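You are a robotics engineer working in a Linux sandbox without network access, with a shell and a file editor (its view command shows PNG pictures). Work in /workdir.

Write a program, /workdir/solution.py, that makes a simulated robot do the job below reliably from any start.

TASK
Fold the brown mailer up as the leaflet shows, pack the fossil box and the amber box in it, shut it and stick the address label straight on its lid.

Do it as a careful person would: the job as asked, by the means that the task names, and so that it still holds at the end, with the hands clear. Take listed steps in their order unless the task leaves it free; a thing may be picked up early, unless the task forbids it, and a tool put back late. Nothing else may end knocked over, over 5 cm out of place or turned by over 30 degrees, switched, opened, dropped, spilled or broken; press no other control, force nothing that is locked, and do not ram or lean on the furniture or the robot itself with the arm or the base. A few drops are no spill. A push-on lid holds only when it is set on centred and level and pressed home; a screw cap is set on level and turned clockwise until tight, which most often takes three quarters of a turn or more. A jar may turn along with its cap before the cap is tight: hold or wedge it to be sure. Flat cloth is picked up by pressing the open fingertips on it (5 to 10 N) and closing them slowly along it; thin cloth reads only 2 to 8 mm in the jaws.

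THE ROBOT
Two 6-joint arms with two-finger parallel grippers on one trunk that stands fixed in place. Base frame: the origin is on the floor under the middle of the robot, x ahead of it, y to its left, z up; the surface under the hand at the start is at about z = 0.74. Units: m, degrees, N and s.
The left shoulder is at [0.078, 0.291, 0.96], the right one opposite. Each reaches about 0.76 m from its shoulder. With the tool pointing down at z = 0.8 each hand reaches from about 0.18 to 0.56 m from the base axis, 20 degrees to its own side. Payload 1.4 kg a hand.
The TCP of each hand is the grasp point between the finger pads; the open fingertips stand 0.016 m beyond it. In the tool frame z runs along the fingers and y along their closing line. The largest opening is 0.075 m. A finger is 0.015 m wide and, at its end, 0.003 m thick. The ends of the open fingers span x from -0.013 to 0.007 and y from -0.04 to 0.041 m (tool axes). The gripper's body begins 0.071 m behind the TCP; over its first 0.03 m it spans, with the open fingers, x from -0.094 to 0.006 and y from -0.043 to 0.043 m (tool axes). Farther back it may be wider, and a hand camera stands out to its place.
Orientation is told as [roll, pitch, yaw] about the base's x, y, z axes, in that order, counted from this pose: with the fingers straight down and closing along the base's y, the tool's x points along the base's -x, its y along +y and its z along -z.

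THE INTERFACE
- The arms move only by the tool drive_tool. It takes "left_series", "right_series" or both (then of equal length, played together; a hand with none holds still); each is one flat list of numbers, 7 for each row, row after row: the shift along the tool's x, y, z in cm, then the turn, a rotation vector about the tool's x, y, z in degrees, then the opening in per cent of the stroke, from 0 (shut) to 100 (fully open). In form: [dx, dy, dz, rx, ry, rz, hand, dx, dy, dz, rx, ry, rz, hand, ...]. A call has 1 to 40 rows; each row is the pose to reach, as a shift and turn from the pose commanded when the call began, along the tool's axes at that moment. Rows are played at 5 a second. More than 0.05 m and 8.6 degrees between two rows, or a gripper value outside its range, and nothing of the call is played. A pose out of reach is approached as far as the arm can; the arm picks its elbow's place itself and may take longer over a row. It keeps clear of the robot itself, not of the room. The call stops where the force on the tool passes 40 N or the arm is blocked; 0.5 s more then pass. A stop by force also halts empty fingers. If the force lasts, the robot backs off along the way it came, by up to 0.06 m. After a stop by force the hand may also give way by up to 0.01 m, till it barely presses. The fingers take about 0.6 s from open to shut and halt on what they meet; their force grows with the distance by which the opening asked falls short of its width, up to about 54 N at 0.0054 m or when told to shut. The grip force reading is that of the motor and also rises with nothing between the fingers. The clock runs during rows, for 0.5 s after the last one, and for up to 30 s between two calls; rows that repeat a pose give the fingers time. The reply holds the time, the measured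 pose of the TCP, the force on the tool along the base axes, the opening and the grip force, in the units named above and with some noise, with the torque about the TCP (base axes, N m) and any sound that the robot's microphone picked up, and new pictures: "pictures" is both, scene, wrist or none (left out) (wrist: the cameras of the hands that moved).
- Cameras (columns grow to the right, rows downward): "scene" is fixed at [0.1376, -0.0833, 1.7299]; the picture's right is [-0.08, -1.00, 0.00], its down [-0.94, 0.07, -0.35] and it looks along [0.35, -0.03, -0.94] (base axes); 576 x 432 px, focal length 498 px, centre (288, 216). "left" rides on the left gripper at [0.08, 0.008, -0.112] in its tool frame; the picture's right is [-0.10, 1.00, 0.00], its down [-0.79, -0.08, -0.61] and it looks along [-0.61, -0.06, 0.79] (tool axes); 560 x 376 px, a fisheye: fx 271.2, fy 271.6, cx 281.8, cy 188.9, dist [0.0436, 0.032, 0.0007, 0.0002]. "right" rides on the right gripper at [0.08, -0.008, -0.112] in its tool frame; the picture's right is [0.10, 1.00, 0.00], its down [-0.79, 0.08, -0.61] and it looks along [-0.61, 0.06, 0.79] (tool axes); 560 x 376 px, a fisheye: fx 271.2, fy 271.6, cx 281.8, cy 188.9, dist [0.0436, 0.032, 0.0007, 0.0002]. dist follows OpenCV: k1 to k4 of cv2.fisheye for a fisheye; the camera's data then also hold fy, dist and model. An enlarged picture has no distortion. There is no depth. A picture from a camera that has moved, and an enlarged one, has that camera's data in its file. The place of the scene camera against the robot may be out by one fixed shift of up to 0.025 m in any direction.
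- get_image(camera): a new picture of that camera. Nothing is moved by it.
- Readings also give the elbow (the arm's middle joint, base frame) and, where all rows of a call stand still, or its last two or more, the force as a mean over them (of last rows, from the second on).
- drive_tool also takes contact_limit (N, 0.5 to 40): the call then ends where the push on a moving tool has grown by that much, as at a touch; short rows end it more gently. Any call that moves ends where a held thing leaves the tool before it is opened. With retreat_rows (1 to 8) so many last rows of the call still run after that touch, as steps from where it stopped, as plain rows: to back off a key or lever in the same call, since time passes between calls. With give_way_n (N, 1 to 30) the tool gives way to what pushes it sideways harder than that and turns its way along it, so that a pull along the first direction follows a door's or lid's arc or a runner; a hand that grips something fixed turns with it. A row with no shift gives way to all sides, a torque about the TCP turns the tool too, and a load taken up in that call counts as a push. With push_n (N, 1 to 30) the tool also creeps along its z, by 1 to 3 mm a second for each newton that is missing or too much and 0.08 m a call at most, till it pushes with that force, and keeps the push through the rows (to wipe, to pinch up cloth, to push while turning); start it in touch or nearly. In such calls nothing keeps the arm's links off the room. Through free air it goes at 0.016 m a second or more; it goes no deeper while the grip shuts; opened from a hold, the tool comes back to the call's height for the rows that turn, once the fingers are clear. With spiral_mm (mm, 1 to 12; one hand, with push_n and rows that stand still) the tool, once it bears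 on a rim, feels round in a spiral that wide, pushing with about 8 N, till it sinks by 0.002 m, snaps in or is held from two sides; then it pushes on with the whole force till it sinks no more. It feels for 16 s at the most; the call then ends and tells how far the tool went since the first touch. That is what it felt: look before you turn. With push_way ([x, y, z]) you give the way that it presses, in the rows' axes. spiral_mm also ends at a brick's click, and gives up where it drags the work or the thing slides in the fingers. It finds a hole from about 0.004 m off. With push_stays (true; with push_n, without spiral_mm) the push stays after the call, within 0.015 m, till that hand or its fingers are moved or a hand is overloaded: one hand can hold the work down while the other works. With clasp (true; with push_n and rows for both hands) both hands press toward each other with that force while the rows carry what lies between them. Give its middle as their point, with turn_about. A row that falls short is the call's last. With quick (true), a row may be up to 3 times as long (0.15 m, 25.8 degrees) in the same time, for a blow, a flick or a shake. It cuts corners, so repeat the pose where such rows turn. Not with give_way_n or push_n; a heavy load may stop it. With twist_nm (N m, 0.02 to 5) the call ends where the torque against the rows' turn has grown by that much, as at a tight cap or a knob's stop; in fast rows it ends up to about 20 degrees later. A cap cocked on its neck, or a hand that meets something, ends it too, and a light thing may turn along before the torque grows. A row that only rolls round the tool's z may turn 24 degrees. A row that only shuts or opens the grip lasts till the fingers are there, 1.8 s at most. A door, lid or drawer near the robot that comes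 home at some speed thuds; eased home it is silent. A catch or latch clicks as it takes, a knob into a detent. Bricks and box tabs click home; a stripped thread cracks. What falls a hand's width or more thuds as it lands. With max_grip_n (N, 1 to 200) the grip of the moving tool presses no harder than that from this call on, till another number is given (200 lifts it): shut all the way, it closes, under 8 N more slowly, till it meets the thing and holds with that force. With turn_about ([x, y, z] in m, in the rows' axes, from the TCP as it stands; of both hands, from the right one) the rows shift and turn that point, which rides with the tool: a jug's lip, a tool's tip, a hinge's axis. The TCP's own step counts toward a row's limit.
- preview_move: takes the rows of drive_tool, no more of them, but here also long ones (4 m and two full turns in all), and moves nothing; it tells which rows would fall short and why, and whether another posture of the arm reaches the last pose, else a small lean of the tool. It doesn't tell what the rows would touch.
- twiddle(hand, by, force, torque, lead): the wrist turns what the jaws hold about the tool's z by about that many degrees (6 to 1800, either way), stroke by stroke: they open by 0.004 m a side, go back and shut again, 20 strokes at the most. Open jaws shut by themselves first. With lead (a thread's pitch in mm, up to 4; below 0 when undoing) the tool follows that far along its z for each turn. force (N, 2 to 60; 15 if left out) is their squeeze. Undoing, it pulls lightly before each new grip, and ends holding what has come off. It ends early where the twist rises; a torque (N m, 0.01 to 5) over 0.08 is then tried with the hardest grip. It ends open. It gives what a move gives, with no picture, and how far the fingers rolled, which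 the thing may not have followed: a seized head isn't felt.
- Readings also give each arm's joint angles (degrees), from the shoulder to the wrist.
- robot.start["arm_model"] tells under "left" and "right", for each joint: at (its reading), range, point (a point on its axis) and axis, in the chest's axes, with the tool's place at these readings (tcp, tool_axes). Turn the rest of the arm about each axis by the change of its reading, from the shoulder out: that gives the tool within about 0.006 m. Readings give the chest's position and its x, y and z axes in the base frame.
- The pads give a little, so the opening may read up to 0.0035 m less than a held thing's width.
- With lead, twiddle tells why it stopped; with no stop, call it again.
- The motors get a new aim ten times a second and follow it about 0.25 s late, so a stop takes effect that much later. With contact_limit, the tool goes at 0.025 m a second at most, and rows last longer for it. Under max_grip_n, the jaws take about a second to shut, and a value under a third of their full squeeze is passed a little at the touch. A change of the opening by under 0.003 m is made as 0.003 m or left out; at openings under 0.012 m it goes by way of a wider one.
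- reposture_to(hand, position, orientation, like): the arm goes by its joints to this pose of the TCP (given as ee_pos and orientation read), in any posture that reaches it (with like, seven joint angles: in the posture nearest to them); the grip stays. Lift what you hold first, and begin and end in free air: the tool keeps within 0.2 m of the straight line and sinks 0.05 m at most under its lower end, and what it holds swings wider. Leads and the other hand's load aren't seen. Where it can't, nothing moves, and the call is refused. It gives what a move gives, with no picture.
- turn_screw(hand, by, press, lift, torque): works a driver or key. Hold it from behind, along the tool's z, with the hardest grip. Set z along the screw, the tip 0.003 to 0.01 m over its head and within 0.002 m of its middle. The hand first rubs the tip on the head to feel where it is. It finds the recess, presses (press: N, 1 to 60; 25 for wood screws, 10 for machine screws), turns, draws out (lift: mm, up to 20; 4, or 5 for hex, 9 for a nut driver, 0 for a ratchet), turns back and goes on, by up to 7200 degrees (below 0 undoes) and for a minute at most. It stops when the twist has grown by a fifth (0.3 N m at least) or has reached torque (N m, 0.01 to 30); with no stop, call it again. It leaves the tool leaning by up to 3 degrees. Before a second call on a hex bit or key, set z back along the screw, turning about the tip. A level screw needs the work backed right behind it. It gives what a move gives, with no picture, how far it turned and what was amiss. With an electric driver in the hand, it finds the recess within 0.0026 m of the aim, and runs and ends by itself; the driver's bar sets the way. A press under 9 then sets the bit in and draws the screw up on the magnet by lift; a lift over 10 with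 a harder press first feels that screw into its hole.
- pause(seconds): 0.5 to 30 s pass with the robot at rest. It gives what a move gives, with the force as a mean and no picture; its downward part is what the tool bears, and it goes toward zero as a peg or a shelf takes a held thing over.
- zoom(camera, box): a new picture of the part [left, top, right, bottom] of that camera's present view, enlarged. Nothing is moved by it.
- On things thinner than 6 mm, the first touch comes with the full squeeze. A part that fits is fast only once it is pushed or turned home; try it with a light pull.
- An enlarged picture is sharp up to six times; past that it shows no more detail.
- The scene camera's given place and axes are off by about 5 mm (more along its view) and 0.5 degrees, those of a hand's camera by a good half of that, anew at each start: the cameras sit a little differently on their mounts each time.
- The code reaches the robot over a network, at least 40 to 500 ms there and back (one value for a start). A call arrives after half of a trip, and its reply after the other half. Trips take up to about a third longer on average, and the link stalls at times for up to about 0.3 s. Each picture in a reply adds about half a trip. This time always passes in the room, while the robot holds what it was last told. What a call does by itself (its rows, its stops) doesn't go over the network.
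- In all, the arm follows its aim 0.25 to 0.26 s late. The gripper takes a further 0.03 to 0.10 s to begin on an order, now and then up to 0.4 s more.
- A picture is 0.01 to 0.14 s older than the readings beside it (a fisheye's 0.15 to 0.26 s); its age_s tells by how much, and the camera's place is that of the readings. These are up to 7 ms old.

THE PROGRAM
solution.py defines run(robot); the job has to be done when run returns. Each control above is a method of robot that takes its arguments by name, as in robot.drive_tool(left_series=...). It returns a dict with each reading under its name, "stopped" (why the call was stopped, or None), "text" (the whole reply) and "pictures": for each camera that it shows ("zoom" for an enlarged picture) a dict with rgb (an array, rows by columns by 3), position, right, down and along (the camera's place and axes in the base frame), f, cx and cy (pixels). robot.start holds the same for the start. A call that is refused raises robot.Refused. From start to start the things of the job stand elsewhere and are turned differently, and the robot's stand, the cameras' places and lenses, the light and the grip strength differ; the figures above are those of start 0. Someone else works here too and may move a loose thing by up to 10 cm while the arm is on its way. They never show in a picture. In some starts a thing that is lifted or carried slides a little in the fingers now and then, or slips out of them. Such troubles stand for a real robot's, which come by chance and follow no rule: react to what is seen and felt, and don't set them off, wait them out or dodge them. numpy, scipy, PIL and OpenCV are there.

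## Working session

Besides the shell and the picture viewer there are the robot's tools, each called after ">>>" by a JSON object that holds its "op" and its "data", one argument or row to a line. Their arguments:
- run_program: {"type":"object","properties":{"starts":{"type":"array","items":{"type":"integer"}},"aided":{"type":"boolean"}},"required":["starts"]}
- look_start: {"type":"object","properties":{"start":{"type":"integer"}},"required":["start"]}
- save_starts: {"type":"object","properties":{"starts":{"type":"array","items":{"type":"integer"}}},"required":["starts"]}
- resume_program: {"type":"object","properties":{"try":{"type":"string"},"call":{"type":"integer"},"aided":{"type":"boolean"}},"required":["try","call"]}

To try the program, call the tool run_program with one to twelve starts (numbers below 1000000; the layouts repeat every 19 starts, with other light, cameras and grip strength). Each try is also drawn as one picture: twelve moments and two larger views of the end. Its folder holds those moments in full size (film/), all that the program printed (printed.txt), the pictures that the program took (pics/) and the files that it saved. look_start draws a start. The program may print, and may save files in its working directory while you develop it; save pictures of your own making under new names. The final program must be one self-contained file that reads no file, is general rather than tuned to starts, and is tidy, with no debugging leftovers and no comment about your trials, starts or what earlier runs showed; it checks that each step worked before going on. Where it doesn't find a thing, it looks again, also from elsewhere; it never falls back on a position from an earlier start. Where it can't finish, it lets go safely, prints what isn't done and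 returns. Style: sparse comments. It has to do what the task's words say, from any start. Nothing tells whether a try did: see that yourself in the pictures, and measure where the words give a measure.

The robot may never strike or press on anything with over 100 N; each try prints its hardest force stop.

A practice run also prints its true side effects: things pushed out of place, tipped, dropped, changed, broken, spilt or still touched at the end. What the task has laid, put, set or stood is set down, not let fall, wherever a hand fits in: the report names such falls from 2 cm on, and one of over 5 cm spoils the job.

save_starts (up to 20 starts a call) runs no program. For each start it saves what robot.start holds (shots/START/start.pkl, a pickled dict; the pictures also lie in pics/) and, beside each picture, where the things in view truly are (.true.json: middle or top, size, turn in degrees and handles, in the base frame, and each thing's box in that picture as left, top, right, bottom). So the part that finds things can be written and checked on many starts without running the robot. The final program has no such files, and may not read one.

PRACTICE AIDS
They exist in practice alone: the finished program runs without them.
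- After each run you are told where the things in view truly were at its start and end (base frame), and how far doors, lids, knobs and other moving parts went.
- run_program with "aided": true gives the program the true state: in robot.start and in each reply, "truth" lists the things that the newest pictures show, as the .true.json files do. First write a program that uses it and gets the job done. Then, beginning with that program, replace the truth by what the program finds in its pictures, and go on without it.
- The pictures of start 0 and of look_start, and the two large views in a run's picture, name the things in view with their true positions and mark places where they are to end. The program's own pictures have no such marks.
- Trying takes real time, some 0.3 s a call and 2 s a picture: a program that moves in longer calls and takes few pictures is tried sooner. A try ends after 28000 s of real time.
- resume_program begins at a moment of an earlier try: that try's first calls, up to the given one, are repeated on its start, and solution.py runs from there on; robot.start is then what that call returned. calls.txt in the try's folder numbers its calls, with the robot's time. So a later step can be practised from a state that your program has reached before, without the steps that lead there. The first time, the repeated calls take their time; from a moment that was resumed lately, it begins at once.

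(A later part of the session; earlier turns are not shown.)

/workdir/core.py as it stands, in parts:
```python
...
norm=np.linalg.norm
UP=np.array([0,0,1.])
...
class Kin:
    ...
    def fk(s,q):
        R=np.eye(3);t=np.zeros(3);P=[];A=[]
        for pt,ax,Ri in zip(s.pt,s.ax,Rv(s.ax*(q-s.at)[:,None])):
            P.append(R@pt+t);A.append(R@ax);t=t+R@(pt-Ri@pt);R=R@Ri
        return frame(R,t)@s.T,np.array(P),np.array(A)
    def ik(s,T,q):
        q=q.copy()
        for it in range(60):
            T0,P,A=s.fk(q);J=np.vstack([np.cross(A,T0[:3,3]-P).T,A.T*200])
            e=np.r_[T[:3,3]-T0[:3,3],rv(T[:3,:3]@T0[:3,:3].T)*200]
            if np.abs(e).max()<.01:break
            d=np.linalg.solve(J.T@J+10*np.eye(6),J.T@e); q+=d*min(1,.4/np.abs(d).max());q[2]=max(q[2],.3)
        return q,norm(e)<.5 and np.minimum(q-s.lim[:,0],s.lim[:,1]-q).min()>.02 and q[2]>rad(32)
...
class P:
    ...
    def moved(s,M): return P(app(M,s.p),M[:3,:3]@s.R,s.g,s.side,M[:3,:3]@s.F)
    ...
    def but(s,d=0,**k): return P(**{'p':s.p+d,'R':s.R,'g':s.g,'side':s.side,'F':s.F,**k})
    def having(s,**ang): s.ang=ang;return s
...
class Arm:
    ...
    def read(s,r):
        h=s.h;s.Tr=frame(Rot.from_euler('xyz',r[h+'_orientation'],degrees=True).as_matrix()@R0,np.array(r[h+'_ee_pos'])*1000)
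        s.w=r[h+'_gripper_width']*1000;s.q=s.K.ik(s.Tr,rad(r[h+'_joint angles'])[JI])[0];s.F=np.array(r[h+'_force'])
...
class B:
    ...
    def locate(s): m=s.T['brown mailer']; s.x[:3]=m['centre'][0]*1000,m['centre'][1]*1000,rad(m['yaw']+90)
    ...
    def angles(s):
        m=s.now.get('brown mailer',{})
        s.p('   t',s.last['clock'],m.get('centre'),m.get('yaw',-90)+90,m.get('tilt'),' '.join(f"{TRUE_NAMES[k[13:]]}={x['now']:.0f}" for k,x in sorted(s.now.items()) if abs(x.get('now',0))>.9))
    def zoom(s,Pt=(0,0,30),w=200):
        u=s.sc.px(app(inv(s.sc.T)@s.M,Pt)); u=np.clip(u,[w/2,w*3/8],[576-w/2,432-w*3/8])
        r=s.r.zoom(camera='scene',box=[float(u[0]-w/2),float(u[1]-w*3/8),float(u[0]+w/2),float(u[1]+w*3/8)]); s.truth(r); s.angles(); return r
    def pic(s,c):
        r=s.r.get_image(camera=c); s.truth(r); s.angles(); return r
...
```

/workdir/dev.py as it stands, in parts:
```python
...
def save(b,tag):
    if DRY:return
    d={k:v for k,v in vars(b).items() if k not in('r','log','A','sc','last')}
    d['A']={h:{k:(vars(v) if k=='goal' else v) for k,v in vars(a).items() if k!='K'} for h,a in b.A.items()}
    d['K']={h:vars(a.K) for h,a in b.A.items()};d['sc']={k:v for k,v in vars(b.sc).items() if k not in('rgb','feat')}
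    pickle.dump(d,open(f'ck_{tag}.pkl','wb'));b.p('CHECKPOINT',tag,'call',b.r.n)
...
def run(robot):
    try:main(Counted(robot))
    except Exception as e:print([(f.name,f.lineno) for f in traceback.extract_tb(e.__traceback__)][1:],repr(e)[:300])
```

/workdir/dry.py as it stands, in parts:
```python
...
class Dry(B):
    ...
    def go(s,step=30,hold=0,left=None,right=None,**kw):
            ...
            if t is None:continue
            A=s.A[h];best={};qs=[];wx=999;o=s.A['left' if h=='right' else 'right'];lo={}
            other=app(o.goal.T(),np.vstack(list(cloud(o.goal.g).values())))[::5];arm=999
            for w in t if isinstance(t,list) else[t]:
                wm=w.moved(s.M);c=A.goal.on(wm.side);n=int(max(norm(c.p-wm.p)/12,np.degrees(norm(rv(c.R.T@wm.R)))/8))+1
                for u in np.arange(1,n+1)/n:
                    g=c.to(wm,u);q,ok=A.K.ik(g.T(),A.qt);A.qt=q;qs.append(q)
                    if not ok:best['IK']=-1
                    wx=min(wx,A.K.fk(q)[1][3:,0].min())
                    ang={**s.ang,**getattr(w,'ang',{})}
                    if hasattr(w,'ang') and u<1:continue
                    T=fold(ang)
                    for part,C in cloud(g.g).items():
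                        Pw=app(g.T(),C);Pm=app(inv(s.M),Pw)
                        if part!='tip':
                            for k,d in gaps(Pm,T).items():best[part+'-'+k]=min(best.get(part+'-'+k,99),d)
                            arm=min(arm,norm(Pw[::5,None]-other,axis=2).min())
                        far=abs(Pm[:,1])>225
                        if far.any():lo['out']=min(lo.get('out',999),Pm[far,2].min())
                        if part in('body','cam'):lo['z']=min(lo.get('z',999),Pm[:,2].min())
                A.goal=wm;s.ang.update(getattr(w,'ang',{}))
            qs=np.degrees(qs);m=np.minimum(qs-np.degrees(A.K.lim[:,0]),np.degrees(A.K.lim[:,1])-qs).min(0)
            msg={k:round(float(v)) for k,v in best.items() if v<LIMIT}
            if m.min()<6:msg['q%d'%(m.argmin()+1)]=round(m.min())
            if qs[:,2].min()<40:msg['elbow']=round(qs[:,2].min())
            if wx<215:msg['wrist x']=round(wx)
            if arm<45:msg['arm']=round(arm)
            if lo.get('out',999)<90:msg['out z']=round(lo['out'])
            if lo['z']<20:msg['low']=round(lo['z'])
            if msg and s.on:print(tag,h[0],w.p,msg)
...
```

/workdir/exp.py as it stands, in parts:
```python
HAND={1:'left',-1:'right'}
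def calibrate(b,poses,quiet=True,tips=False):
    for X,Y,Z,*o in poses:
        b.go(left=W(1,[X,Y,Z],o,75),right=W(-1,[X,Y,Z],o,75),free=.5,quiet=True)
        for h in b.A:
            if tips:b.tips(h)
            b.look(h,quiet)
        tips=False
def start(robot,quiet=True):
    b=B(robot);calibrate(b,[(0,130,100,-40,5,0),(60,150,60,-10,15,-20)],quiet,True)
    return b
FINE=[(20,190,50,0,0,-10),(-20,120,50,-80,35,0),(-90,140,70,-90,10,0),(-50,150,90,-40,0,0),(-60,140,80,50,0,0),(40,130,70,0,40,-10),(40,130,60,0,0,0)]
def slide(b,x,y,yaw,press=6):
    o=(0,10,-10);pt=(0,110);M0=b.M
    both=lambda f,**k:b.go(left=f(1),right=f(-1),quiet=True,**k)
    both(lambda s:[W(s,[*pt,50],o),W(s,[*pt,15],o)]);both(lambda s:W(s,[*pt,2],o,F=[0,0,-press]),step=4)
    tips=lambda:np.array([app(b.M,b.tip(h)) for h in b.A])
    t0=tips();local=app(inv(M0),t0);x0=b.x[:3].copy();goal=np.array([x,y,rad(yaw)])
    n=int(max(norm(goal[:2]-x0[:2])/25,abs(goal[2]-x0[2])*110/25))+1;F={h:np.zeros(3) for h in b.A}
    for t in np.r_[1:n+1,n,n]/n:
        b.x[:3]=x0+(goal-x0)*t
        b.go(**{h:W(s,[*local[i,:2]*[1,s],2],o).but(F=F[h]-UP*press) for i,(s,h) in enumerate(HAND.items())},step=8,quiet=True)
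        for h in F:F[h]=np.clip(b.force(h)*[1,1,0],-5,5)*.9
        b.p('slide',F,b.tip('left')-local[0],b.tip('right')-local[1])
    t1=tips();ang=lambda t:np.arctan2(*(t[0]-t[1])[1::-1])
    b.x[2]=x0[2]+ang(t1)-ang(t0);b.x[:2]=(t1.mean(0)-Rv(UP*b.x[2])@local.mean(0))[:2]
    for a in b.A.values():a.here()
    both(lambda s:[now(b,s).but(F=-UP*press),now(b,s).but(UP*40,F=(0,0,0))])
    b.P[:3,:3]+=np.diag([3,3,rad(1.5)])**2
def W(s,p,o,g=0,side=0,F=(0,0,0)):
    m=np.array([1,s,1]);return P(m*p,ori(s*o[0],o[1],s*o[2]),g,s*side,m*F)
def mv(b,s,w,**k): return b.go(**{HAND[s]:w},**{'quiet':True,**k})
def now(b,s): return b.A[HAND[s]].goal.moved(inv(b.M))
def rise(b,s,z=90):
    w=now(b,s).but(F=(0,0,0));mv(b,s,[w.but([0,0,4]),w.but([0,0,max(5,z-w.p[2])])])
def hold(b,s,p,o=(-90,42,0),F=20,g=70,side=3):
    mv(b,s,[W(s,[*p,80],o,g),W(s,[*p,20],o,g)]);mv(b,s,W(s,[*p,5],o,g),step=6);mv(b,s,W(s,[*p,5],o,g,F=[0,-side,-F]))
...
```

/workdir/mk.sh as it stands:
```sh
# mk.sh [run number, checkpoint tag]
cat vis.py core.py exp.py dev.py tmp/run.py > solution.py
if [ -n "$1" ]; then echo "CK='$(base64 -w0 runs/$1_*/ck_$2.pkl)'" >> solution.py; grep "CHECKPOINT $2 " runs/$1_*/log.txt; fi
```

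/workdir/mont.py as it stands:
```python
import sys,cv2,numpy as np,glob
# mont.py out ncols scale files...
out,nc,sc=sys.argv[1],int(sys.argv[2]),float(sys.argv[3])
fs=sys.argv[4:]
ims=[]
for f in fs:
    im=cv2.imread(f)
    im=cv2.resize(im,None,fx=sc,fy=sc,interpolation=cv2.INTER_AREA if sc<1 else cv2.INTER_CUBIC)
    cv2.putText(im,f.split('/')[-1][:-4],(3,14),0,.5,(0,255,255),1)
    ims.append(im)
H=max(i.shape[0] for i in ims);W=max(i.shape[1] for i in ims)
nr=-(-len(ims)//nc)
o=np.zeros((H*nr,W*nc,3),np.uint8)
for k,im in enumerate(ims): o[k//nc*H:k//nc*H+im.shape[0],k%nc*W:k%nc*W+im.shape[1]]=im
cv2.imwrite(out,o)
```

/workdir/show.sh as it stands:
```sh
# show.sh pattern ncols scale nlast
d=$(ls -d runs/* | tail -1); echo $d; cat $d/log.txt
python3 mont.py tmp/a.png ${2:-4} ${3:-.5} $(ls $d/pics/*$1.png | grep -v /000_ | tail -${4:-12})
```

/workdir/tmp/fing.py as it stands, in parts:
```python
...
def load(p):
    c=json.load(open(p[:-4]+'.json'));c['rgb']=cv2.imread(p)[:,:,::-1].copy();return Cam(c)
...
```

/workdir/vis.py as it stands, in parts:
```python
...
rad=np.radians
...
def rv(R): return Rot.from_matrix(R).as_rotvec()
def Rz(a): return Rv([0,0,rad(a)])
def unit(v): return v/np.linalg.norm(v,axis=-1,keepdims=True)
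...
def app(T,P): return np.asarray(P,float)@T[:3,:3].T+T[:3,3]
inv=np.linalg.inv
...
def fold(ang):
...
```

```bash
cd /workdir; sed -i 's/TRUE_NAMES\[k\[13:\]\]/TRUE_NAMES.get(k[13:],k[13:])/' core.py
python3 - <<'E'
s=open('tmp/exp_old.py').read()
head=s[:s.index('def hold(')]
new='''def hold(b,s,p,o=(-90,30,0),F=20,g=70,side=(0,0)):
    mv(b,s,[W(s,[*p,90],o,g),W(s,[*p,20],o,g)]);mv(b,s,W(s,[*p,5],o,g),step=6);mv(b,s,W(s,[*p,3],o,g,F=[*side,-F]))
def relocate(b,*a):
    b.zoom(*a);b.locate();b.P[:3]=0;b.P[:,:3]=0;b.P[:3,:3]=np.diag([.3,.3,rad(.3)])**2
def park(b,*S):
    S=S or(1,-1)
    for s in S:rise(b,s,110)
    b.go(**{HAND[s]:W(s,(-30,210,130),(-30,10,0),30) for s in S},quiet=True)
def named(s,ang): return {(k[:-1]+'R' if s<0 and k[-1]=='L' else k):v for k,v in ang.items()}
class Flap:
    def __init__(s,b,sg,panel,point,normal,hinge,k,yaw,give={},fixed='base'):
        vars(s).update(b=b,s=sg,panel=panel,p=np.array([*point,1.4]),n=np.array([*normal,0.]),hinge=hinge,k=k,yaw=yaw,give=give,fixed=fixed)
        s.way=-np.sign(s.n@Rz(yaw)[:,1]);s.g=30;s.off=np.zeros(3)
    def angles(s,a,stiff=0): return {s.hinge:a,**{k:v*stiff for k,v in s.give.items()}}
    def spot(s,a,inset=0,stiff=0):
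        T=fold(s.angles(a,stiff));T=inv(T[s.fixed])@T[s.panel]
        return app(T,s.p-inset*s.n)+s.off,T[:3,:3]@s.n,T[:3,2]
    def w(s,p,lean=10,pitch=0,F=(0,0,0)): return W(s.s,p,(s.yaw,pitch,s.way*lean),s.g,-s.way,np.array(F))
    def at(s,a,inset=0,N=0,lean=10,pitch=0,stiff=0,load=1):
        p,u,t=s.spot(a,inset,stiff);r=norm(s.spot(a+1,inset,stiff)[0]-p)/rad(1)
        M=s.k*(.45*a+5.5+70*stiff)*load
        return s.w(p,lean,pitch,-N*u+(.25*N+M/r)*t).having(**named(s.s,s.angles(a,stiff)) if s.fixed=='base' else {})
    def tip(s): return s.b.tip(HAND[s.s])*[1,s.s,1]
    def go(s,w,**k): mv(s.b,s.s,w,**k)
    def flick(s,N=6,top=42,gap=5,lean=10,pitch=0):
        e=s.p*[1,1,0];p=e+s.n*gap;w=lambda p,F=(0,0,0):s.w(p,lean,pitch,F)
        s.go([w(p+UP*90),w(p+UP*30)]);s.go(w(p+UP*12),step=4,free=1)
        s.go(w(p-UP*2),step=3)
        s.go(w(e-UP*2,-s.n*N-UP),step=1.5,quiet=False)
        s.go(w(s.tip()+UP*3,-s.n*N+UP*.5),quiet=False)
        s.off=s.tip()-s.p
        A=np.linspace(0,top,int(top/10)+1)[1:]
        s.go([s.at(a,0,N*np.interp(a,[25,60],[1,.6]),lean,pitch,np.interp(a,[0,15,30,60],[0,1,.8,0])) for a in A],step=14,quiet=False)
        s.off[2]=0
def wing(b,s,hinge,**k): return Flap(b,s,'wingL',(200.5,98.4),(.947,.321),hinge,3.7,-85,**k)
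def crease_front(b,s):
    hold(b,-s,(-68,-8),(-90,10,0),15,0,(2,-1))
    f=wing(b,s,'front',give={'back':9,'lid':5},fixed='front');f.flick(5,45);b.pic(HAND[s])
    f.go([f.at(a,0,2) for a in(30,15,8)],step=14);f.go(f.at(8,-12,0,load=0));rise(b,s,60);rise(b,-s,60);b.ang={'front':16};b.zoom()
def raise_back(b,s):
    hold(b,-s,(5,-25),(-90,30,0),15,60,(3,-1))
    f=wing(b,s,'back',give={'lid':9});f.flick(5,70);b.pic(HAND[s])
    f.go([f.at(a,0,2) for a in(55,42)],step=14);f.go(f.at(42,-14,0,load=0));b.ang['back']=33;b.zoom()
    rise(b,-s,80);hold(b,-s,(-5,190),(-90,30,0),20)
    f.off*=0;f.go([f.at(22,-12,0,10,25,load=0).having(back=33),f.at(22,15,0,10,25,load=0).having(back=33)],step=15)
    f.go([f.at(a,15,1,10,np.interp(a,[30,50,110,150],[25,42,42,15])) for a in(35,50,65,80,95,110,125,140,155,165)],step=16,quiet=False)
    f.go(now(b,s).but(F=[0,0,-3]),hold=10,quiet=False);b.pic(HAND[s])
    f.go([f.at(a,15,0,10,np.interp(a,[110,150],[42,15]),load=0) for a in(150,130,110,90,75)]+[f.at(72,-25,0,10,42,load=0).having(back=90)])
    b.zoom()
def raise_front(b,s):
    hold(b,-s,(-10,165),(-90,30,0),20)
    f=Flap(b,s,'front',(-112.6,-25),(-1,0),'front',3.7,-90);e=f.p*[1,1,0]
    f.go([f.w(e+[-10,0,90],15,35),f.w(e+[-10,0,25],15,35)]);f.go(f.w(e+[-10,0,3],15,35),step=6)
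    edge=lambda a,h,N:f.w(f.spot(a)[0]-UP*h+f.n*1,15,35,-f.n*N+UP*min(1.5,a/25)).having(front=a)
    f.go([edge(15,11,2),edge(15,11,3),edge(30,11,3),edge(45,11,2.5),edge(60,12,2.5),f.at(75,14,1,15,35)],step=7,quiet=False);b.pic(HAND[s])
    f.go([f.at(a,14,1,15,np.interp(a,[90,150],[35,20])) for a in(95,115,135,155,166)],step=7,quiet=False)
    f.go(now(b,s).but(F=[0,0,-9]),hold=10,quiet=False);b.pic(HAND[s])
    f.go([f.at(a,14,0,15,30,load=0) for a in(150,120,90,75)]+[f.at(65,-12,0,15,30,load=0).having(front=90),f.at(70,-45,0,15,30,load=0).having(front=90)])
'''
open('exp.py','w').write(head+new)
E
cat > tmp/d.py <<'E'
exec(open('/workdir/dry.py').read())
b=Dry(15,(315,-30,-5));crease_front(b,-1);raise_back(b,-1);park(b)
b.x[:3]=390,-30,0
raise_front(b,-1);park(b)
E
time python3 tmp/d.py
```

```text
hold:37 l [-68.  -8.  20.] {'arm': 32}
flick:62 r [ 205.2 -100.    30. ] {'IK': -1, 'q4': -381, 'elbow': 17}
flick:62 r [ 205.2 -100.    12. ] {'IK': -1, 'q4': -351, 'elbow': 37}
flick:63 r [ 205.2 -100.    -2. ] {'IK': -1, 'q4': -349, 'elbow': 39}
flick:64 r [200.5 -98.4  -2. ] {'IK': -1, 'q4': -346}
flick:65 r [200.5 -98.4   1. ] {'IK': -1, 'q4': -346}
flick:68 r [116.9 -98.4 189.2] {'IK': -1, 'q4': -362}
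crease_front:74 r [198.  -98.4  36.8] {'IK': -1, 'q4': -362}
crease_front:74 r [ 209.3 -102.3   38.4] {'IK': -1, 'q4': -356, 'elbow': 31}
rise:35 r [ 209.3 -102.3   60. ] {'IK': -1, 'q4': -362, 'elbow': 24}
flick:62 r [ 205.2 -100.    30. ] {'IK': -1, 'q4': -1087, 'elbow': 17}
flick:62 r [ 205.2 -100.    12. ] {'IK': -1, 'q4': -1071, 'elbow': 37}
flick:63 r [ 205.2 -100.    -2. ] {'IK': -1, 'q4': -1069, 'elbow': 39}
flick:64 r [200.5 -98.4  -2. ] {'IK': -1, 'q4': -1066}
flick:65 r [200.5 -98.4   1. ] {'IK': -1, 'q4': -1066}
flick:68 r [104.1 -98.4 138.7] {'IK': -1, 'fing-tuck': 0, 'q4': -1072, 'arm': 27}
raise_back:78 r [162.9 -98.4  99.4] {'IK': -1, 'fing-tuck': 0, 'q4': -1072}
raise_back:78 r [ 172.7 -102.9  108.3] {'IK': -1, 'q4': -1076}
hold:37 l [ -5. 190.  20.] {'out z': 70}
hold:37 l [ -5. 190.   5.] {'out z': 55}
hold:37 l [ -5. 190.   3.] {'out z': 53}
raise_back:80 r [176.7 -93.6  51. ] {'IK': -1, 'fing-lid': 4, 'fing-tuck': 2, 'fing-wingR': 0, 'q4': -1070}
raise_back:81 r [-73.8 -93.6  35.6] {'IK': -1, 'fing-wingR': 0, 'q4': -1043}
raise_back:82 r [-73.8 -93.6  35.6] {'IK': -1, 'q4': -1016}
raise_back:83 r [ 106.6 -106.4  163.2] {'IK': -1, 'fing-wingR': 0, 'q4': -1043}
rise:35 l [ -5. 190. 110.] {'out z': 57}
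rise:35 r [ 106.6 -106.4  168.2] {'IK': -1, 'q4': -1044}
park:43 r [ -30. -210.  130.] {'IK': -1, 'q4': -1042}
hold:37 l [-10. 165.  20.] {'fing-wingL': 3, 'body-wingL': 5, 'out z': 70}
hold:37 l [-10. 165.   5.] {'fing-wingL': 3, 'body-wingL': 5, 'out z': 55}
hold:37 l [-10. 165.   3.] {'fing-wingL': 3, 'body-wingL': 5, 'out z': 53}
raise_front:88 r [-122.6   25.    25. ] {'IK': -1, 'q4': -1035, 'wrist x': 210}
raise_front:88 r [-122.6   25.     3. ] {'IK': -1, 'fing-front': 4, 'q4': -971, 'wrist x': 210}
raise_front:90 r [-65.5  25.   44.5] {'IK': -1, 'fing-front': 0, 'q4': -985}
raise_front:91 r [-10.7  25.   12.2] {'IK': -1, 'fing-front': 2, 'q4': -1003, 'arm': 23}
raise_front:92 r [-10.7  25.   12.2] {'IK': -1, 'q4': -1002, 'arm': 23}
raise_front:93 r [-89.4  25.   98.8] {'IK': -1, 'fing-front': 0, 'q4': -1002, 'arm': 42}
rise:35 l [-10. 165. 110.] {'fing-wingL': 3, 'body-wingL': 5, 'arm': 43, 'out z': 57}
rise:35 r [-89.4  25.  110. ] {'IK': -1, 'q4': -1005, 'arm': 43}
park:43 l [-30. 210. 130.] {'arm': 40}
park:43 r [ -30. -210.  130.] {'IK': -1, 'q4': -1038}
real	0m6.023s
user	0m5.975s
sys	0m0.100s
```

```bash
cd /workdir; python3 - <<'E'
s=open('core.py').read()
s=s.replace("q+=d*min(1,.4/np.abs(d).max());q[2]=max(q[2],.3)","q=np.clip(q+d*min(1,.4/np.abs(d).max()),*s.lim.T);q[2]=max(q[2],.3)")
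open('core.py','w').write(s)
E
cat > tmp/d.py <<'E'
exec(open('/workdir/dry.py').read())
b=Dry(15);A=b.A['right'];q0=A.qt
def ok(w):
    q,o=A.K.ik(w.moved(b.M).T(),q0);return o and q[2]>rad(38)
for lean,pitch in((10,0),(10,20),(0,0),(0,20),(5,30)):
  for y in(-80,0,80):
    r=[]
    for yaw in(10,0,-10,-20,-30):
        best=0
        for x in range(240,460,10):
            b.x[:3]=x,y,rad(yaw);f=wing(b,-1,'back')
            if all(ok(f.w(f.p+[8,0,z],lean,pitch)) for z in(0,35)) and ok(f.at(20,0,0,lean,pitch)):best=x
        r.append(best)
    print(lean,pitch,y,r)
E
time python3 tmp/d.py
```

```text
10 0 -80 [280, 310, 330, 360, 390]
10 0 0 [240, 270, 310, 340, 380]
10 0 80 [0, 0, 270, 310, 350]
10 20 -80 [310, 340, 370, 410, 450]
10 20 0 [280, 320, 360, 400, 440]
10 20 80 [240, 290, 330, 380, 430]
0 0 -80 [330, 350, 370, 400, 430]
0 0 0 [290, 320, 340, 380, 410]
0 0 80 [0, 260, 300, 340, 380]
0 20 -80 [350, 380, 410, 450, 450]
0 20 0 [330, 360, 400, 440, 450]
0 20 80 [290, 330, 370, 420, 450]
5 30 -80 [330, 370, 410, 450, 450]
5 30 0 [320, 360, 400, 450, 450]
5 30 80 [290, 340, 380, 430, 450]
real	0m10.435s
user	0m10.528s
sys	0m0.096s
```

```bash
cd /workdir; python3 - <<'E'
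s=open('exp.py').read()
a=s.index("    def flick(");
s=s[:a]+'''    def flick(s,N=6,top=42,gap=5,lean=8,pitch=(0,0)):
        e=s.p*[1,1,0];p=e+s.n*gap;w=lambda p,F=(0,0,0):s.w(p,lean,pitch[0],F)
        s.go([w(p+UP*90-s.n*50),w(p+UP*30)]);s.go(w(p+UP*12),step=4,free=1)
        s.go(w(p-UP*2),step=3)
        s.go(w(e-UP*2,-s.n*N-UP),step=1.5,quiet=False)
        s.go(w(s.tip()+UP*3,-s.n*N+UP*.5),quiet=False)
        s.off=s.tip()-s.p
        A=np.linspace(0,top,int(top/10)+1)[1:]
        s.go([s.at(a,0,N*np.interp(a,[25,60],[1,.6]),lean,np.interp(a,[15,top],pitch),np.interp(a,[0,15,30,60],[0,1,.8,0])) for a in A],step=14,quiet=False)
        s.off[2]=0
    def under(s,rest,N,lean,pitch,inset=14,step=7):
        e=s.spot(rest)[0];h=min(inset,e[2]-2);flat=unit(s.n*[1,1,0])
        s.go(s.w(e+flat*12+UP*12,lean,pitch(rest)));s.go(s.w(e+flat*12-UP*h,lean,pitch(rest)),step=8)
        edge=lambda a,N:s.w(s.spot(a)[0]-UP*h-flat*h*np.tan(rad(lean)),lean,pitch(a),-flat*N+UP*min(N/2,a/25)).having(**named(s.s,s.angles(a)))
        s.go([edge(rest,N*.6),edge(rest,N)],step=4)
        s.go([edge(a,N) for a in np.linspace(rest,60,4)[1:]]+[s.at(75,inset,N/3,lean,pitch(75))],step=step,quiet=False)
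    def over(s,F,lean,pitch,inset=14,step=7,top=166):
        s.go([s.at(a,inset,1,lean,pitch(a)) for a in(90,105,120,135,150,top)],step=step,quiet=False)
        s.go(now(s.b,s.s).but(F=[0,0,-F]),hold=10,quiet=False);s.b.pic(HAND[s.s])
        rest=named(s.s,{s.hinge:90})
        s.go([s.at(a,inset,0,lean,pitch(a),load=0) for a in(150,130,110,90)]+[s.at(a,i,0,lean,pitch(a),load=0).having(**rest) for a,i in((75,inset),(72,-25))])
def wing(b,s,hinge,**k): return Flap(b,s,'wingL',(198,106),(.947,.321),hinge,3.7,-85,**k)
def crease_front(b,s):
    hold(b,-s,(-68,-8),(-90,10,0),15,0,(2,-1))
    f=wing(b,s,'front',give={'back':9,'lid':5},fixed='front');f.flick(5,45,pitch=(12,30));b.pic(HAND[s])
    f.go([f.at(a,0,2,8,25) for a in(30,15,8)],step=14);f.go(f.at(8,-10,0,8,25,load=0));rise(b,s,45);rise(b,-s,60);b.ang={'front':16};b.zoom()
def raise_back(b,s):
    hold(b,-s,(-5,-15),(-90,30,0),15,60,(3,-1))
    f=wing(b,s,'back',give={'lid':9});f.flick(5,52,pitch=(12,35));b.pic(HAND[s])
    f.go([f.at(a,0,2,8,30) for a in(38,24)],step=14);f.go(f.at(24,-12,0,8,30,load=0));b.ang['back']=16;b.zoom()
    rise(b,-s,80);hold(b,-s,(-5,190),(-90,30,0),20)
    f.off*=0;pitch=lambda a:np.interp(a,[15,50,110,150],[30,45,45,15])
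    f.under(16,1.5,10,pitch,step=14);f.over(3,10,pitch,step=16);b.zoom()
def raise_front(b,s):
    hold(b,-s,(-10,180),(-90,30,0),20)
    f=Flap(b,s,'front',(-112.6,-20),(-1,0),'front',3.7,-90);pitch=lambda a:np.interp(a,[90,150],[35,25])
    f.go(f.w(f.p+[-10,0,90],15,35));f.under(15,3,15,pitch);b.pic(HAND[s]);f.over(9,15,pitch)
'''
open('exp.py','w').write(s)
E
cat > tmp/d.py <<'E'
exec(open('/workdir/dry.py').read())
b=Dry(15,(320,-30,-8));crease_front(b,-1);raise_back(b,-1);park(b)
b.x[:3]=390,-30,0
raise_front(b,-1);park(b)
E
time python3 tmp/d.py
```

```text
hold:37 l [-68.  -8.  20.] {'arm': 32}
flick:63 r [ 202.7 -107.6   -2. ] {'out z': 89}
flick:64 r [ 198. -106.   -2.] {'out z': 89}
flick:63 r [ 202.7 -107.6   -2. ] {'out z': 89}
flick:64 r [ 198. -106.   -2.] {'out z': 89}
hold:37 l [ -5. 190.  20.] {'out z': 70}
hold:37 l [ -5. 190.   5.] {'out z': 55}
hold:37 l [ -5. 190.   3.] {'out z': 53}
under:72 r [ 203.8 -109.9   27.1] {'fing-wingR': 4, 'out z': 75}
under:74 r [ 190.1 -105.2   27.1] {'fing-wingR': 1, 'out z': 75}
under:75 r [  87.8 -101.5  127.7] {'fing-wingR': 0}
over:77 r [ -72.9 -101.5   33. ] {'fing-wingR': 0}
over:80 r [ 105.8 -114.   160.9] {'fing-wingR': 0}
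rise:35 l [ -5. 190. 110.] {'out z': 57}
hold:37 l [-10. 180.  20.] {'out z': 70}
hold:37 l [-10. 180.   5.] {'out z': 55}
hold:37 l [-10. 180.   3.] {'out z': 53}
raise_front:96 r [-122.6   20.    91.4] {'wrist x': 209}
under:72 r [-122.6   20.    28.6] {'wrist x': 210}
under:72 r [-122.6   20.     2.6] {'fing-front': 4, 'wrist x': 210}
under:74 r [-106.9   20.     2.6] {'fing-front': 1}
under:75 r [-65.5  20.   44.5] {'fing-front': 0}
over:77 r [-10.7  20.   12.2] {'fing-front': 1}
over:80 r [-79.8  20.   80.9] {'fing-front': 1}
rise:35 l [-10. 180. 110.] {'out z': 57}
real	0m5.239s
user	0m5.363s
sys	0m0.060s
```

```bash
cd /workdir; sed -i 's/def slide(b,x,y,yaw,press=6):/def slide(b,x,y,yaw,press=6,o=(0,10,-10),pt=(0,110)):/; s/    o=(0,10,-10);pt=(0,110);M0=b.M/    M0=b.M/; s/W(s,(-30,210,130)/W(s,(-30,230,130)/; /b.p(.slide.,F/d' exp.py
cat > tmp/run.py <<'E'
def main(robot):
    b=start(robot);slide(b,315,-32,-9);relocate(b,(100,0,0),400)
    calibrate(b,FINE[:2]+FINE[5:]);park(b);save(b,'a')
    crease_front(b,-1);save(b,'b');raise_back(b,-1);park(b);save(b,'c')
    slide(b,400,-30,0,6,(-90,10,0),(-25,150));park(b);relocate(b);save(b,'d')
    raise_front(b,-1);park(b);relocate(b);save(b,'e')
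E
bash mk.sh
```

```text
(no output)
```

>>> {"op": "run_program", "data": {
  "starts": [15],
  "aided": true
}}

```text
start 15: the program ran to its end; ended at 14 s after 12 calls; force stops 0; side effects: swap box right side is still touched; swap box left side is still touched; picture: runs/031_start15/film.png
truly, at the start (base frame, m): brown mailer middle [0.359, -0.015, 0.741], turned -81.0 degrees; fossil box middle [0.484, 0.263, 0.753], turned -87.0 degrees; brown mailer inside top [0.363, -0.015, 0.743], turned -81.0 degrees; amber box middle [0.388, 0.258, 0.753], turned -87.0 degrees; address label middle [0.444, -0.408, 0.815], turned -64.0 degrees; brown mailer right front ear middle [0.295, -0.133, 0.741], turned to -0.0 degrees (shut 90.0, open 0.0); brown mailer left inner wall middle [0.33, 0.163, 0.741], turned to 0.0 degrees (shut 90.0, open 0.0); brown mailer right outer wall middle [0.378, -0.129, 0.741], turned to -0.0 degrees (shut 90.0, open 0.0); brown mailer left wall top middle [0.335, 0.131, 0.741], turned to 0.0 degrees (shut 90.0, open 0.0); brown mailer right wall top middle [0.383, -0.162, 0.741], turned to 0.0 degrees (shut 90.0, open 0.0); brown mailer left outer wall middle [0.341, 0.099, 0.741], turned to -0.0 degrees (shut 90.0, open 0.0); brown mailer front wall middle [0.277, -0.028, 0.741], turned to 0.0 degrees (shut 90.0, open 0.0); brown mailer right inner wall middle [0.388, -0.194, 0.741], turned to 0.0 degrees (shut 90.0, open 0.0); swap tray middle [0.436, 0.26, 0.746], turned -87.0 degrees; brown mailer left back ear middle [0.423, 0.103, 0.741], turned to 0.0 degrees (shut 90.0, open 0.0); brown mailer right back ear middle [0.457, -0.107, 0.741], turned to 0.0 degrees (shut 90.0, open 0.0)
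truly, at the end (base frame, m): brown mailer middle [0.343, -0.023, 0.742], turned -87.0 degrees; fossil box middle [0.484, 0.263, 0.753], turned -87.0 degrees; brown mailer inside top [0.347, -0.023, 0.743], turned -87.0 degrees; amber box middle [0.388, 0.258, 0.753], turned -87.0 degrees; address label middle [0.444, -0.408, 0.815], turned -64.0 degrees; brown mailer left outer wall middle [0.337, 0.093, 0.741], turned to -0.0 degrees (shut 90.0, open 0.0); brown mailer right outer wall middle [0.348, -0.138, 0.741], turned to -0.0 degrees (shut 90.0, open 0.0); brown mailer left wall top middle [0.336, 0.125, 0.741], turned to 0.1 degrees (shut 90.0, open 0.0); brown mailer right wall top middle [0.349, -0.171, 0.741], turned to 0.1 degrees (shut 90.0, open 0.0); brown mailer right front ear middle [0.265, -0.133, 0.742], turned to 0.0 degrees (shut 90.0, open 0.0); brown mailer left inner wall middle [0.334, 0.158, 0.742], turned to -0.0 degrees (shut 90.0, open 0.0); brown mailer right inner wall middle [0.351, -0.203, 0.742], turned to -0.0 degrees (shut 90.0, open 0.0); brown mailer left front ear middle [0.256, 0.079, 0.742], turned to 0.0 degrees (shut 90.0, open 0.0); brown mailer left back ear middle [0.42, 0.087, 0.742], turned to 0.0 degrees (shut 90.0, open 0.0); brown mailer right back ear middle [0.429, -0.125, 0.742], turned to 0.0 degrees (shut 90.0, open 0.0); brown mailer front wall middle [0.26, -0.027, 0.742], turned to 0.0 degrees (shut 90.0, open 0.0)
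truly, parts that move: brown mailer right front ear turns from 90 (shut) to 0 (open) degrees: -0 at the start, -0 to -0 on the way, 0 at the end; brown mailer left inner wall turns from 90 (shut) to 0 (open) degrees: 0 at the start, 0 to 0 on the way, -0 at the end; brown mailer right outer wall turns from 90 (shut) to 0 (open) degrees: -0 at the start, -0 to -0 on the way, -0 at the end; brown mailer left wall top turns from 90 (shut) to 0 (open) degrees: 0 at the start, 0 to 0.1 on the way, 0.1 at the end; brown mailer right wall top turns from 90 (shut) to 0 (open) degrees: 0 at the start, 0 to 0.1 on the way, 0.1 at the end; brown mailer left outer wall turns from 90 (shut) to 0 (open) degrees: -0 at the start, -0 to -0 on the way, -0 at the end; brown mailer front wall turns from 90 (shut) to 0 (open) degrees: 0 at the start, 0 to 0 on the way, 0 at the end; brown mailer right inner wall turns from 90 (shut) to 0 (open) degrees: 0 at the start, 0 to 0 on the way, -0 at the end
[('main', 435), ('slide', 336), ('go', 298)] RuntimeError('["right hand out of reach, approached as far as the arm can: row 4 (row 4: the arm would meet the robot\'s body; short by 0.013 m and 2.0 degrees)"]')
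```

```bash
cd /workdir; bash show.sh '' 4 .55 12
```

```text
runs/031_start15
mount left [  76.4    8.3 -110.2] 0.0 0.4509361
mount right [  74.    -7.7 -106.6] 0.29 0.4257443
   TEXT ["right hand out of reach, approached as far as the arm can: row 4 (row 4: the arm would meet the robot's body; short by 0.013 m and 2.0 degrees)"]
```

View /workdir/tmp/a.png

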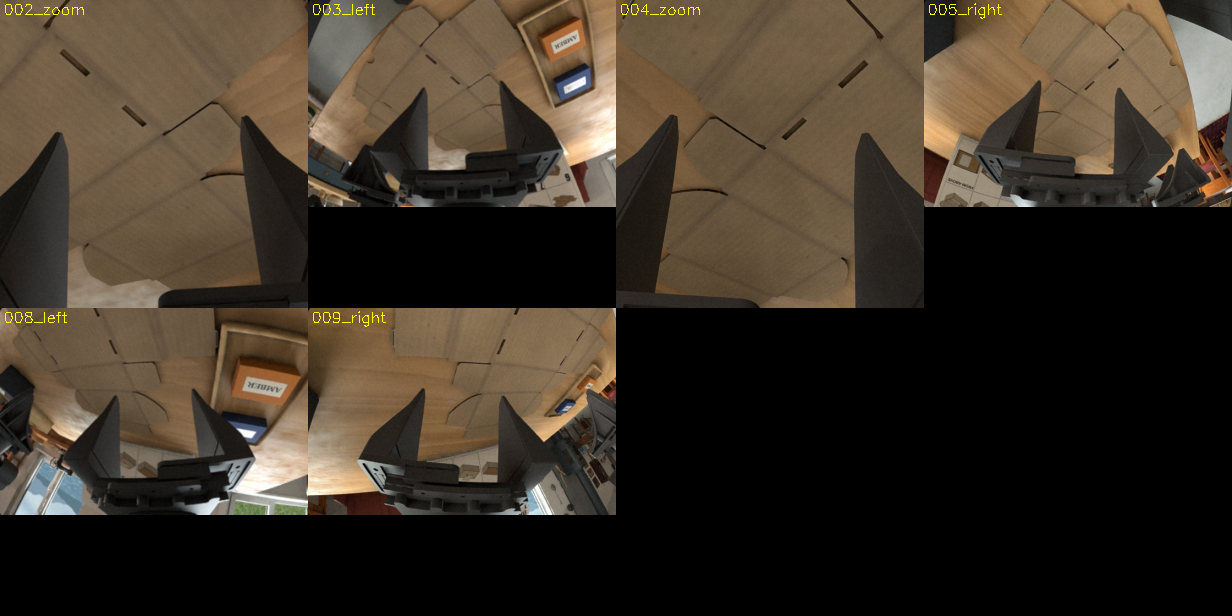

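```bash
cd /workdir; cp tmp/run.py tmp/run_a.py; cat > tmp/run.py <<'E'
import re
def main(robot):
    b=B(robot);b.x[:3]=0;out=[]
    b.go(left=W(1,(380,200,120),(0,0,0),30),right=W(-1,(350,380,200),(0,0,0),30),quiet=True)
    A=b.A['left'];C=inv(A.cmd)
    for o in((0,0,0),(0,20,0),(0,45,0),(0,30,40),(-45,30,0),(-90,0,0),(-90,35,0),(-90,35,15),(-90,0,30),(-90,0,-30),(45,0,0),(45,30,0),(-135,0,0)):
        for y in(-30,100,250):
            for z in(3,70,150):
                xs=np.arange(440,90,-10);L=[]
                for x in xs:
                    D=C@W(1,(x,y,z),o,30).moved(b.M).T();L+=[float(v) for v in(*D[:3,3]/10,*np.degrees(rv(D[:3,:3])),40)]
                try:t=robot.preview_move(left_series=L)['text']
                except robot.Refused as e:t='REFUSED '+str(e)
                out.append((o,y,z,t))
    pickle.dump(out,open('probe.pkl','wb'))
E
bash mk.sh
```

```text
(no output)
```

>>> {"op": "run_program", "data": {
  "starts": [15],
  "aided": true
}}

```text
start 15: the program ran to its end; ended at 18 s after 118 calls; force stops 0; side effects: none; picture: runs/032_start15/film.png
truly, at the start (base frame, m): brown mailer middle [0.359, -0.015, 0.741], turned -81.0 degrees; fossil box middle [0.484, 0.263, 0.753], turned -87.0 degrees; brown mailer inside top [0.363, -0.015, 0.743], turned -81.0 degrees; amber box middle [0.388, 0.258, 0.753], turned -87.0 degrees; address label middle [0.444, -0.408, 0.815], turned -64.0 degrees; brown mailer right front ear middle [0.295, -0.133, 0.741], turned to -0.0 degrees (shut 90.0, open 0.0); brown mailer left inner wall middle [0.33, 0.163, 0.741], turned to 0.0 degrees (shut 90.0, open 0.0); brown mailer right outer wall middle [0.378, -0.129, 0.741], turned to -0.0 degrees (shut 90.0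, open 0.0); brown mailer left wall top middle [0.335, 0.131, 0.741], turned to 0.0 degrees (shut 90.0, open 0.0); brown mailer right wall top middle [0.383, -0.162, 0.741], turned to 0.0 degrees (shut 90.0, open 0.0); brown mailer left outer wall middle [0.341, 0.099, 0.741], turned to -0.0 degrees (shut 90.0, open 0.0); brown mailer front wall middle [0.277, -0.028, 0.741], turned to 0.0 degrees (shut 90.0, open 0.0); brown mailer right inner wall middle [0.388, -0.194, 0.741], turned to 0.0 degrees (shut 90.0, open 0.0); swap tray middle [0.436, 0.26, 0.746], turned -87.0 degrees; brown mailer left back ear middle [0.423, 0.103, 0.741], turned to 0.0 degrees (shut 90.0, open 0.0); brown mailer right back ear middle [0.457, -0.107, 0.741], turned to 0.0 degrees (shut 90.0, open 0.0)
truly, at the end (base frame, m): brown mailer middle [0.359, -0.015, 0.741], turned -81.0 degrees; fossil box middle [0.484, 0.263, 0.753], turned -87.0 degrees; brown mailer inside top [0.363, -0.015, 0.743], turned -81.0 degrees; amber box middle [0.388, 0.258, 0.753], turned -87.0 degrees; address label middle [0.444, -0.408, 0.815], turned -64.0 degrees; brown mailer left inner wall middle [0.33, 0.163, 0.741], turned to 0.0 degrees (shut 90.0, open 0.0); swap tray middle [0.436, 0.26, 0.746], turned -87.0 degrees; brown mailer left wall top middle [0.335, 0.131, 0.741], turned to 0.0 degrees (shut 90.0, open 0.0); brown mailer left back ear middle [0.423, 0.103, 0.741], turned to 0.0 degrees (shut 90.0, open 0.0); brown mailer left outer wall middle [0.341, 0.099, 0.741], turned to -0.0 degrees (shut 90.0, open 0.0); brown mailer left lid wing middle [0.508, 0.106, 0.741], turned to 0.0 degrees (shut 90.0, open 0.0); brown mailer left front ear middle [0.261, 0.076, 0.741], turned to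 -0.0 degrees (shut 90.0, open 0.0); label feeder middle [0.485, -0.388, 0.777], turned -64.0 degrees; brown mailer back wall middle [0.442, -0.002, 0.741], turned to -0.0 degrees (shut 90.0, open 0.0); brown mailer lid middle [0.522, 0.011, 0.741], turned to -0.0 degrees (shut 90.0, open 0.0); brown mailer right inner wall middle [0.388, -0.194, 0.741], turned to 0.0 degrees (shut 90.0, open 0.0)
truly, parts that move: brown mailer right front ear turns from 90 (shut) to 0 (open) degrees: -0 at the start, -0 to -0 on the way, -0 at the end; brown mailer left inner wall turns from 90 (shut) to 0 (open) degrees: 0 at the start, 0 to 0 on the way, 0 at the end; brown mailer right outer wall turns from 90 (shut) to 0 (open) degrees: -0 at the start, -0 to -0 on the way, -0 at the end; brown mailer left wall top turns from 90 (shut) to 0 (open) degrees: 0 at the start, 0 to 0 on the way, 0 at the end; brown mailer right wall top turns from 90 (shut) to 0 (open) degrees: 0 at the start, 0 to 0 on the way, 0 at the end; brown mailer left outer wall turns from 90 (shut) to 0 (open) degrees: -0 at the start, -0 to -0 on the way, -0 at the end; brown mailer front wall turns from 90 (shut) to 0 (open) degrees: 0 at the start, 0 to 0 on the way, 0 at the end; brown mailer right inner wall turns from 90 (shut) to 0 (open) degrees: 0 at the start, 0 to 0 on the way, 0 at the end
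```

```bash
cd /workdir; python3 -c "
import pickle,glob
o=pickle.load(open(sorted(glob.glob('runs/*/probe.pkl'))[-1],'rb'))
for k in(0,40,70):print(o[k][:3],o[k][3][:700])"
```

```text
((0, 0, 0), -30, 3) left hand would fall short: row 28, 29, 30, 31, 32, 33, 34, 35 (row 28: the arm would meet the robot's body; short by 0.004 m and 0.0 degrees; no clear posture reaches the last pose from here)
((-45, 30, 0), 100, 70) left hand would fall short: row 24, 25, 26, 27, 28, 29, 30, 31, 32, 33, 34, 35 (row 24: the arm would meet the robot's body; short by 0.005 m and 0.0 degrees; no clear posture reaches the last pose from here)
((-90, 35, 15), 250, 70) left hand would fall short: row 24, 25, 26, 27, 28, 29, 30, 31, 32, 33, 34, 35 (row 24: the arm would meet the robot's body; short by 0.009 m and 0.0 degrees; no clear posture reaches the last pose from here)
```

```bash
cd /workdir; cat > tmp/pb.py <<'E'
exec(open('/workdir/dry.py').read())
import glob,re
o=pickle.load(open(sorted(glob.glob('runs/*/probe.pkl'))[-1],'rb'));D=[];tab={}
for oo,y,z,t in o:
    m=re.search(r'row (\d+): ([^;]*); short by ([\d.]+)',t)
    if not m: tab.setdefault(oo,[]).append('-');continue
    x=450-10*int(m[1])+min(10,float(m[3])*1000);body="robot's body" in m[2]
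    tab.setdefault(oo,[]).append(f'{x:.0f}' if body else f'({x:.0f}{m[2][:7]})')
    if body:D.append((oo,y,z,x))
for k,v in tab.items():print(k,' '.join(v))
pickle.dump(D,open('tmp/body.pkl','wb'))
E
python3 tmp/pb.py
```

```text
(0, 0, 0) 174 (449joint 4) (450joint 4) 174 173 - 206 220 188
(0, 20, 0) 310 190 128 310 190 - 308 240 250
(0, 45, 0) 330 335 154 330 335 125 330 335 288
(0, 30, 40) (450joint 4) (450joint 4) (450joint 4) 324 310 (139joint 4) 324 310 130
(-45, 30, 0) 278 215 - 278 215 - 278 215 200
(-90, 0, 0) 209 (448joint 4) (450joint 4) 209 195 - 209 197 155
(-90, 35, 0) 207 200 - 207 200 114 207 200 170
(-90, 35, 15) 240 219 - 240 219 129 240 219 189
(-90, 0, 30) 264 238 - 264 238 115 264 238 188
(-90, 0, -30) (450joint 4) (450joint 4) (450joint 4) (450joint 4) (450joint 4) (450joint 4) (444joint 4) (450joint 4) (450joint 4)
(45, 0, 0) 198 190 (450joint 4) 198 190 - 198 190 157
(45, 30, 0) 290 (230joint 6) (446joint 4) 290 215 (186joint 6) 290 215 170
(-135, 0, 0) 257 219 (450joint 4) 257 219 - (444joint 6) (443joint 6) (443joint 6)
```

```bash
cd /workdir
python3 - <<'E'
s=open('dry.py').read()
s=s.replace("                    wx=min(wx,A.K.fk(q)[1][3:,0].min())\n","")
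s=s.replace("                        far=abs(","                        k=Pw[:,2]<np.where(abs(Pw[:,1])>200,930,855)\n                        if k.any():wx=min(wx,(Pw[k,0]-15*(abs(Pw[k,1])>200)).min())\n                        far=abs(")
s=s.replace("if wx<215:msg['wrist x']=round(wx)","if wx<178:msg['BODY']=round(wx)")
open('dry.py','w').write(s)
s=open('exp.py').read()
s=s.replace("o=(0,10,-10),pt=(0,110)","o=(-90,8,0),pt=(-10,150)")
open('exp.py','w').write(s)
E
cat > tmp/run.py <<'E'
def main(robot):
    b=start(robot);slide(b,315,-32,-9);relocate(b,(100,0,0),400)
    calibrate(b,[(20,190,50,0,0,-10),(40,130,60,-80,25,0),(130,140,60,-85,15,0),(40,150,90,-40,0,0),(0,140,80,50,0,0),(40,130,70,0,0,0)]);park(b);save(b,'a')
    crease_front(b,-1);save(b,'b');raise_back(b,-1);park(b);save(b,'c')
    slide(b,390,-30,0,pt=(-25,150));park(b);relocate(b);save(b,'d')
    raise_front(b,-1);park(b);relocate(b);save(b,'e')
E
cat > tmp/d.py <<'E'
exec(open('/workdir/dry.py').read());exec(open('/workdir/tmp/run.py').read())
LIMIT=-1
def start(r):return Dry(15)
def relocate(*a):pass
Arm.here=lambda s:None
main(None)
E
python3 tmp/d.py | grep -v "{'out z': ..}"; bash mk.sh
```

```text
slide:16 l [-10. 150.  15.] {'BODY': -113}
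slide:16 r [ -10. -150.   15.] {'BODY': -113}
slide:16 l [-10. 150.   2.] {'BODY': -68}
slide:16 r [ -10. -150.    2.] {'BODY': -68}
slide:22 l [-10. 150.   2.] {'BODY': -60}
slide:22 r [ -10. -150.    2.] {'BODY': -57}
slide:22 l [-10. 150.   2.] {'BODY': -35}
slide:22 r [ -10. -150.    2.] {'BODY': -35}
slide:22 l [-10. 150.   2.] {'BODY': -9}
slide:22 r [ -10. -150.    2.] {'BODY': -13}
slide:22 l [-10. 150.   2.] {'BODY': 16}
slide:22 r [ -10. -150.    2.] {'BODY': 10}
slide:22 l [-10. 150.   2.] {'BODY': 41}
slide:22 r [ -10. -150.    2.] {'BODY': 32}
slide:22 l [-10. 150.   2.] {'BODY': 66}
slide:22 r [ -10. -150.    2.] {'BODY': 54}
slide:22 l [-10. 150.   2.] {'BODY': 91}
slide:22 r [ -10. -150.    2.] {'BODY': 76}
slide:22 l [-10. 150.   2.] {'BODY': 116}
slide:22 r [ -10. -150.    2.] {'BODY': 99}
slide:22 l [-10. 150.   2.] {'BODY': 141}
slide:22 r [ -10. -150.    2.] {'BODY': 121}
slide:22 l [-10. 150.   2.] {'BODY': 166}
slide:22 r [ -10. -150.    2.] {'BODY': 143}
slide:22 r [ -10. -150.    2.] {'BODY': 165}
hold:36 l [-68.  -8.  20.] {'BODY': 177}
hold:36 l [-68.  -8.   5.] {'BODY': 177}
hold:36 l [-68.  -8.   3.] {'BODY': 177}
rise:34 l [-68.  -8.  60.] {'BODY': 177}
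over:76 r [ -72.9 -101.5   33. ] {'BODY': 161}
over:77 r [ -72.9 -101.5   33. ] {'BODY': 161}
over:79 r [ 105.8 -114.   160.9] {'BODY': 174}
slide:16 r [ -25. -150.   15.] {'BODY': 152}
```

```bash
cd /workdir; python3 - <<'E'
s=open('exp.py').read()
a=s.index("    def under(");b=s.index("def wing(")
s=s[:a]+'''    def under(s,rest,N,tilt,inset=14,step=7):
        e=s.spot(rest)[0];h=min(inset,e[2]-2);flat=unit(s.n*[1,1,0])
        s.go(s.w(e+flat*12+UP*12,*tilt(rest)));s.go(s.w(e+flat*12-UP*h,*tilt(rest)),step=8)
        edge=lambda a,N:s.w(s.spot(a)[0]-UP*h-flat*h*np.tan(rad(tilt(a)[0])),*tilt(a),-flat*N+UP*min(N/2,a/25)).having(**named(s.s,s.angles(a)))
        s.go([edge(rest,N*.6),edge(rest,N)],step=4)
        s.go([edge(a,N) for a in np.linspace(rest,60,4)[1:]]+[s.at(75,inset,N/3,*tilt(75))],step=step,quiet=False)
    def over(s,F,tilt,inset=14,step=7,top=166):
        s.go([s.at(a,inset,1,*tilt(a)) for a in(90,105,120,135,150,top)],step=step,quiet=False)
        s.go(now(s.b,s.s).but(F=[0,0,-F]),hold=10,quiet=False);s.b.pic(HAND[s.s])
        rest=named(s.s,{s.hinge:90})
        s.go([s.at(a,inset,0,*tilt(a),load=0) for a in(150,130,110,90)]+[s.at(a,i,0,*tilt(a),load=0).having(**rest) for a,i in((75,inset),(72,-25))])
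def table(*rows):
    T=np.array(rows,float);return lambda a:[np.interp(a,T[:,0],c) for c in T.T[1:]]
'''+s[b:]
s=s.replace("""pitch=lambda a:np.interp(a,[15,50,110,150],[30,45,45,15])
    f.under(16,1.5,10,pitch,step=14);f.over(3,10,pitch,step=16)""","""tilt=table((15,10,30),(50,10,45),(110,10,45),(150,25,15))
    f.under(16,1.5,tilt,step=14);f.over(3,tilt,step=16)""")
s=s.replace("pitch=lambda a:np.interp(a,[90,150],[35,25])","tilt=table((90,15,35),(150,15,25))").replace("f.under(15,3,15,pitch)","f.under(15,3,tilt)").replace("f.over(9,15,pitch)","f.over(9,tilt)")
open('exp.py','w').write(s)
E
sed -i 's/return Dry(15)/return Dry(15,(359,-15,9))/' tmp/d.py; sed -i 's/slide(b,315,-32,-9)/slide(b,320,-32,-9)/' tmp/run.py
python3 tmp/d.py | grep -v "{'out z': ..}"; bash mk.sh
```

```text
slide:16 r [ -25. -150.   15.] {'BODY': 157}
```

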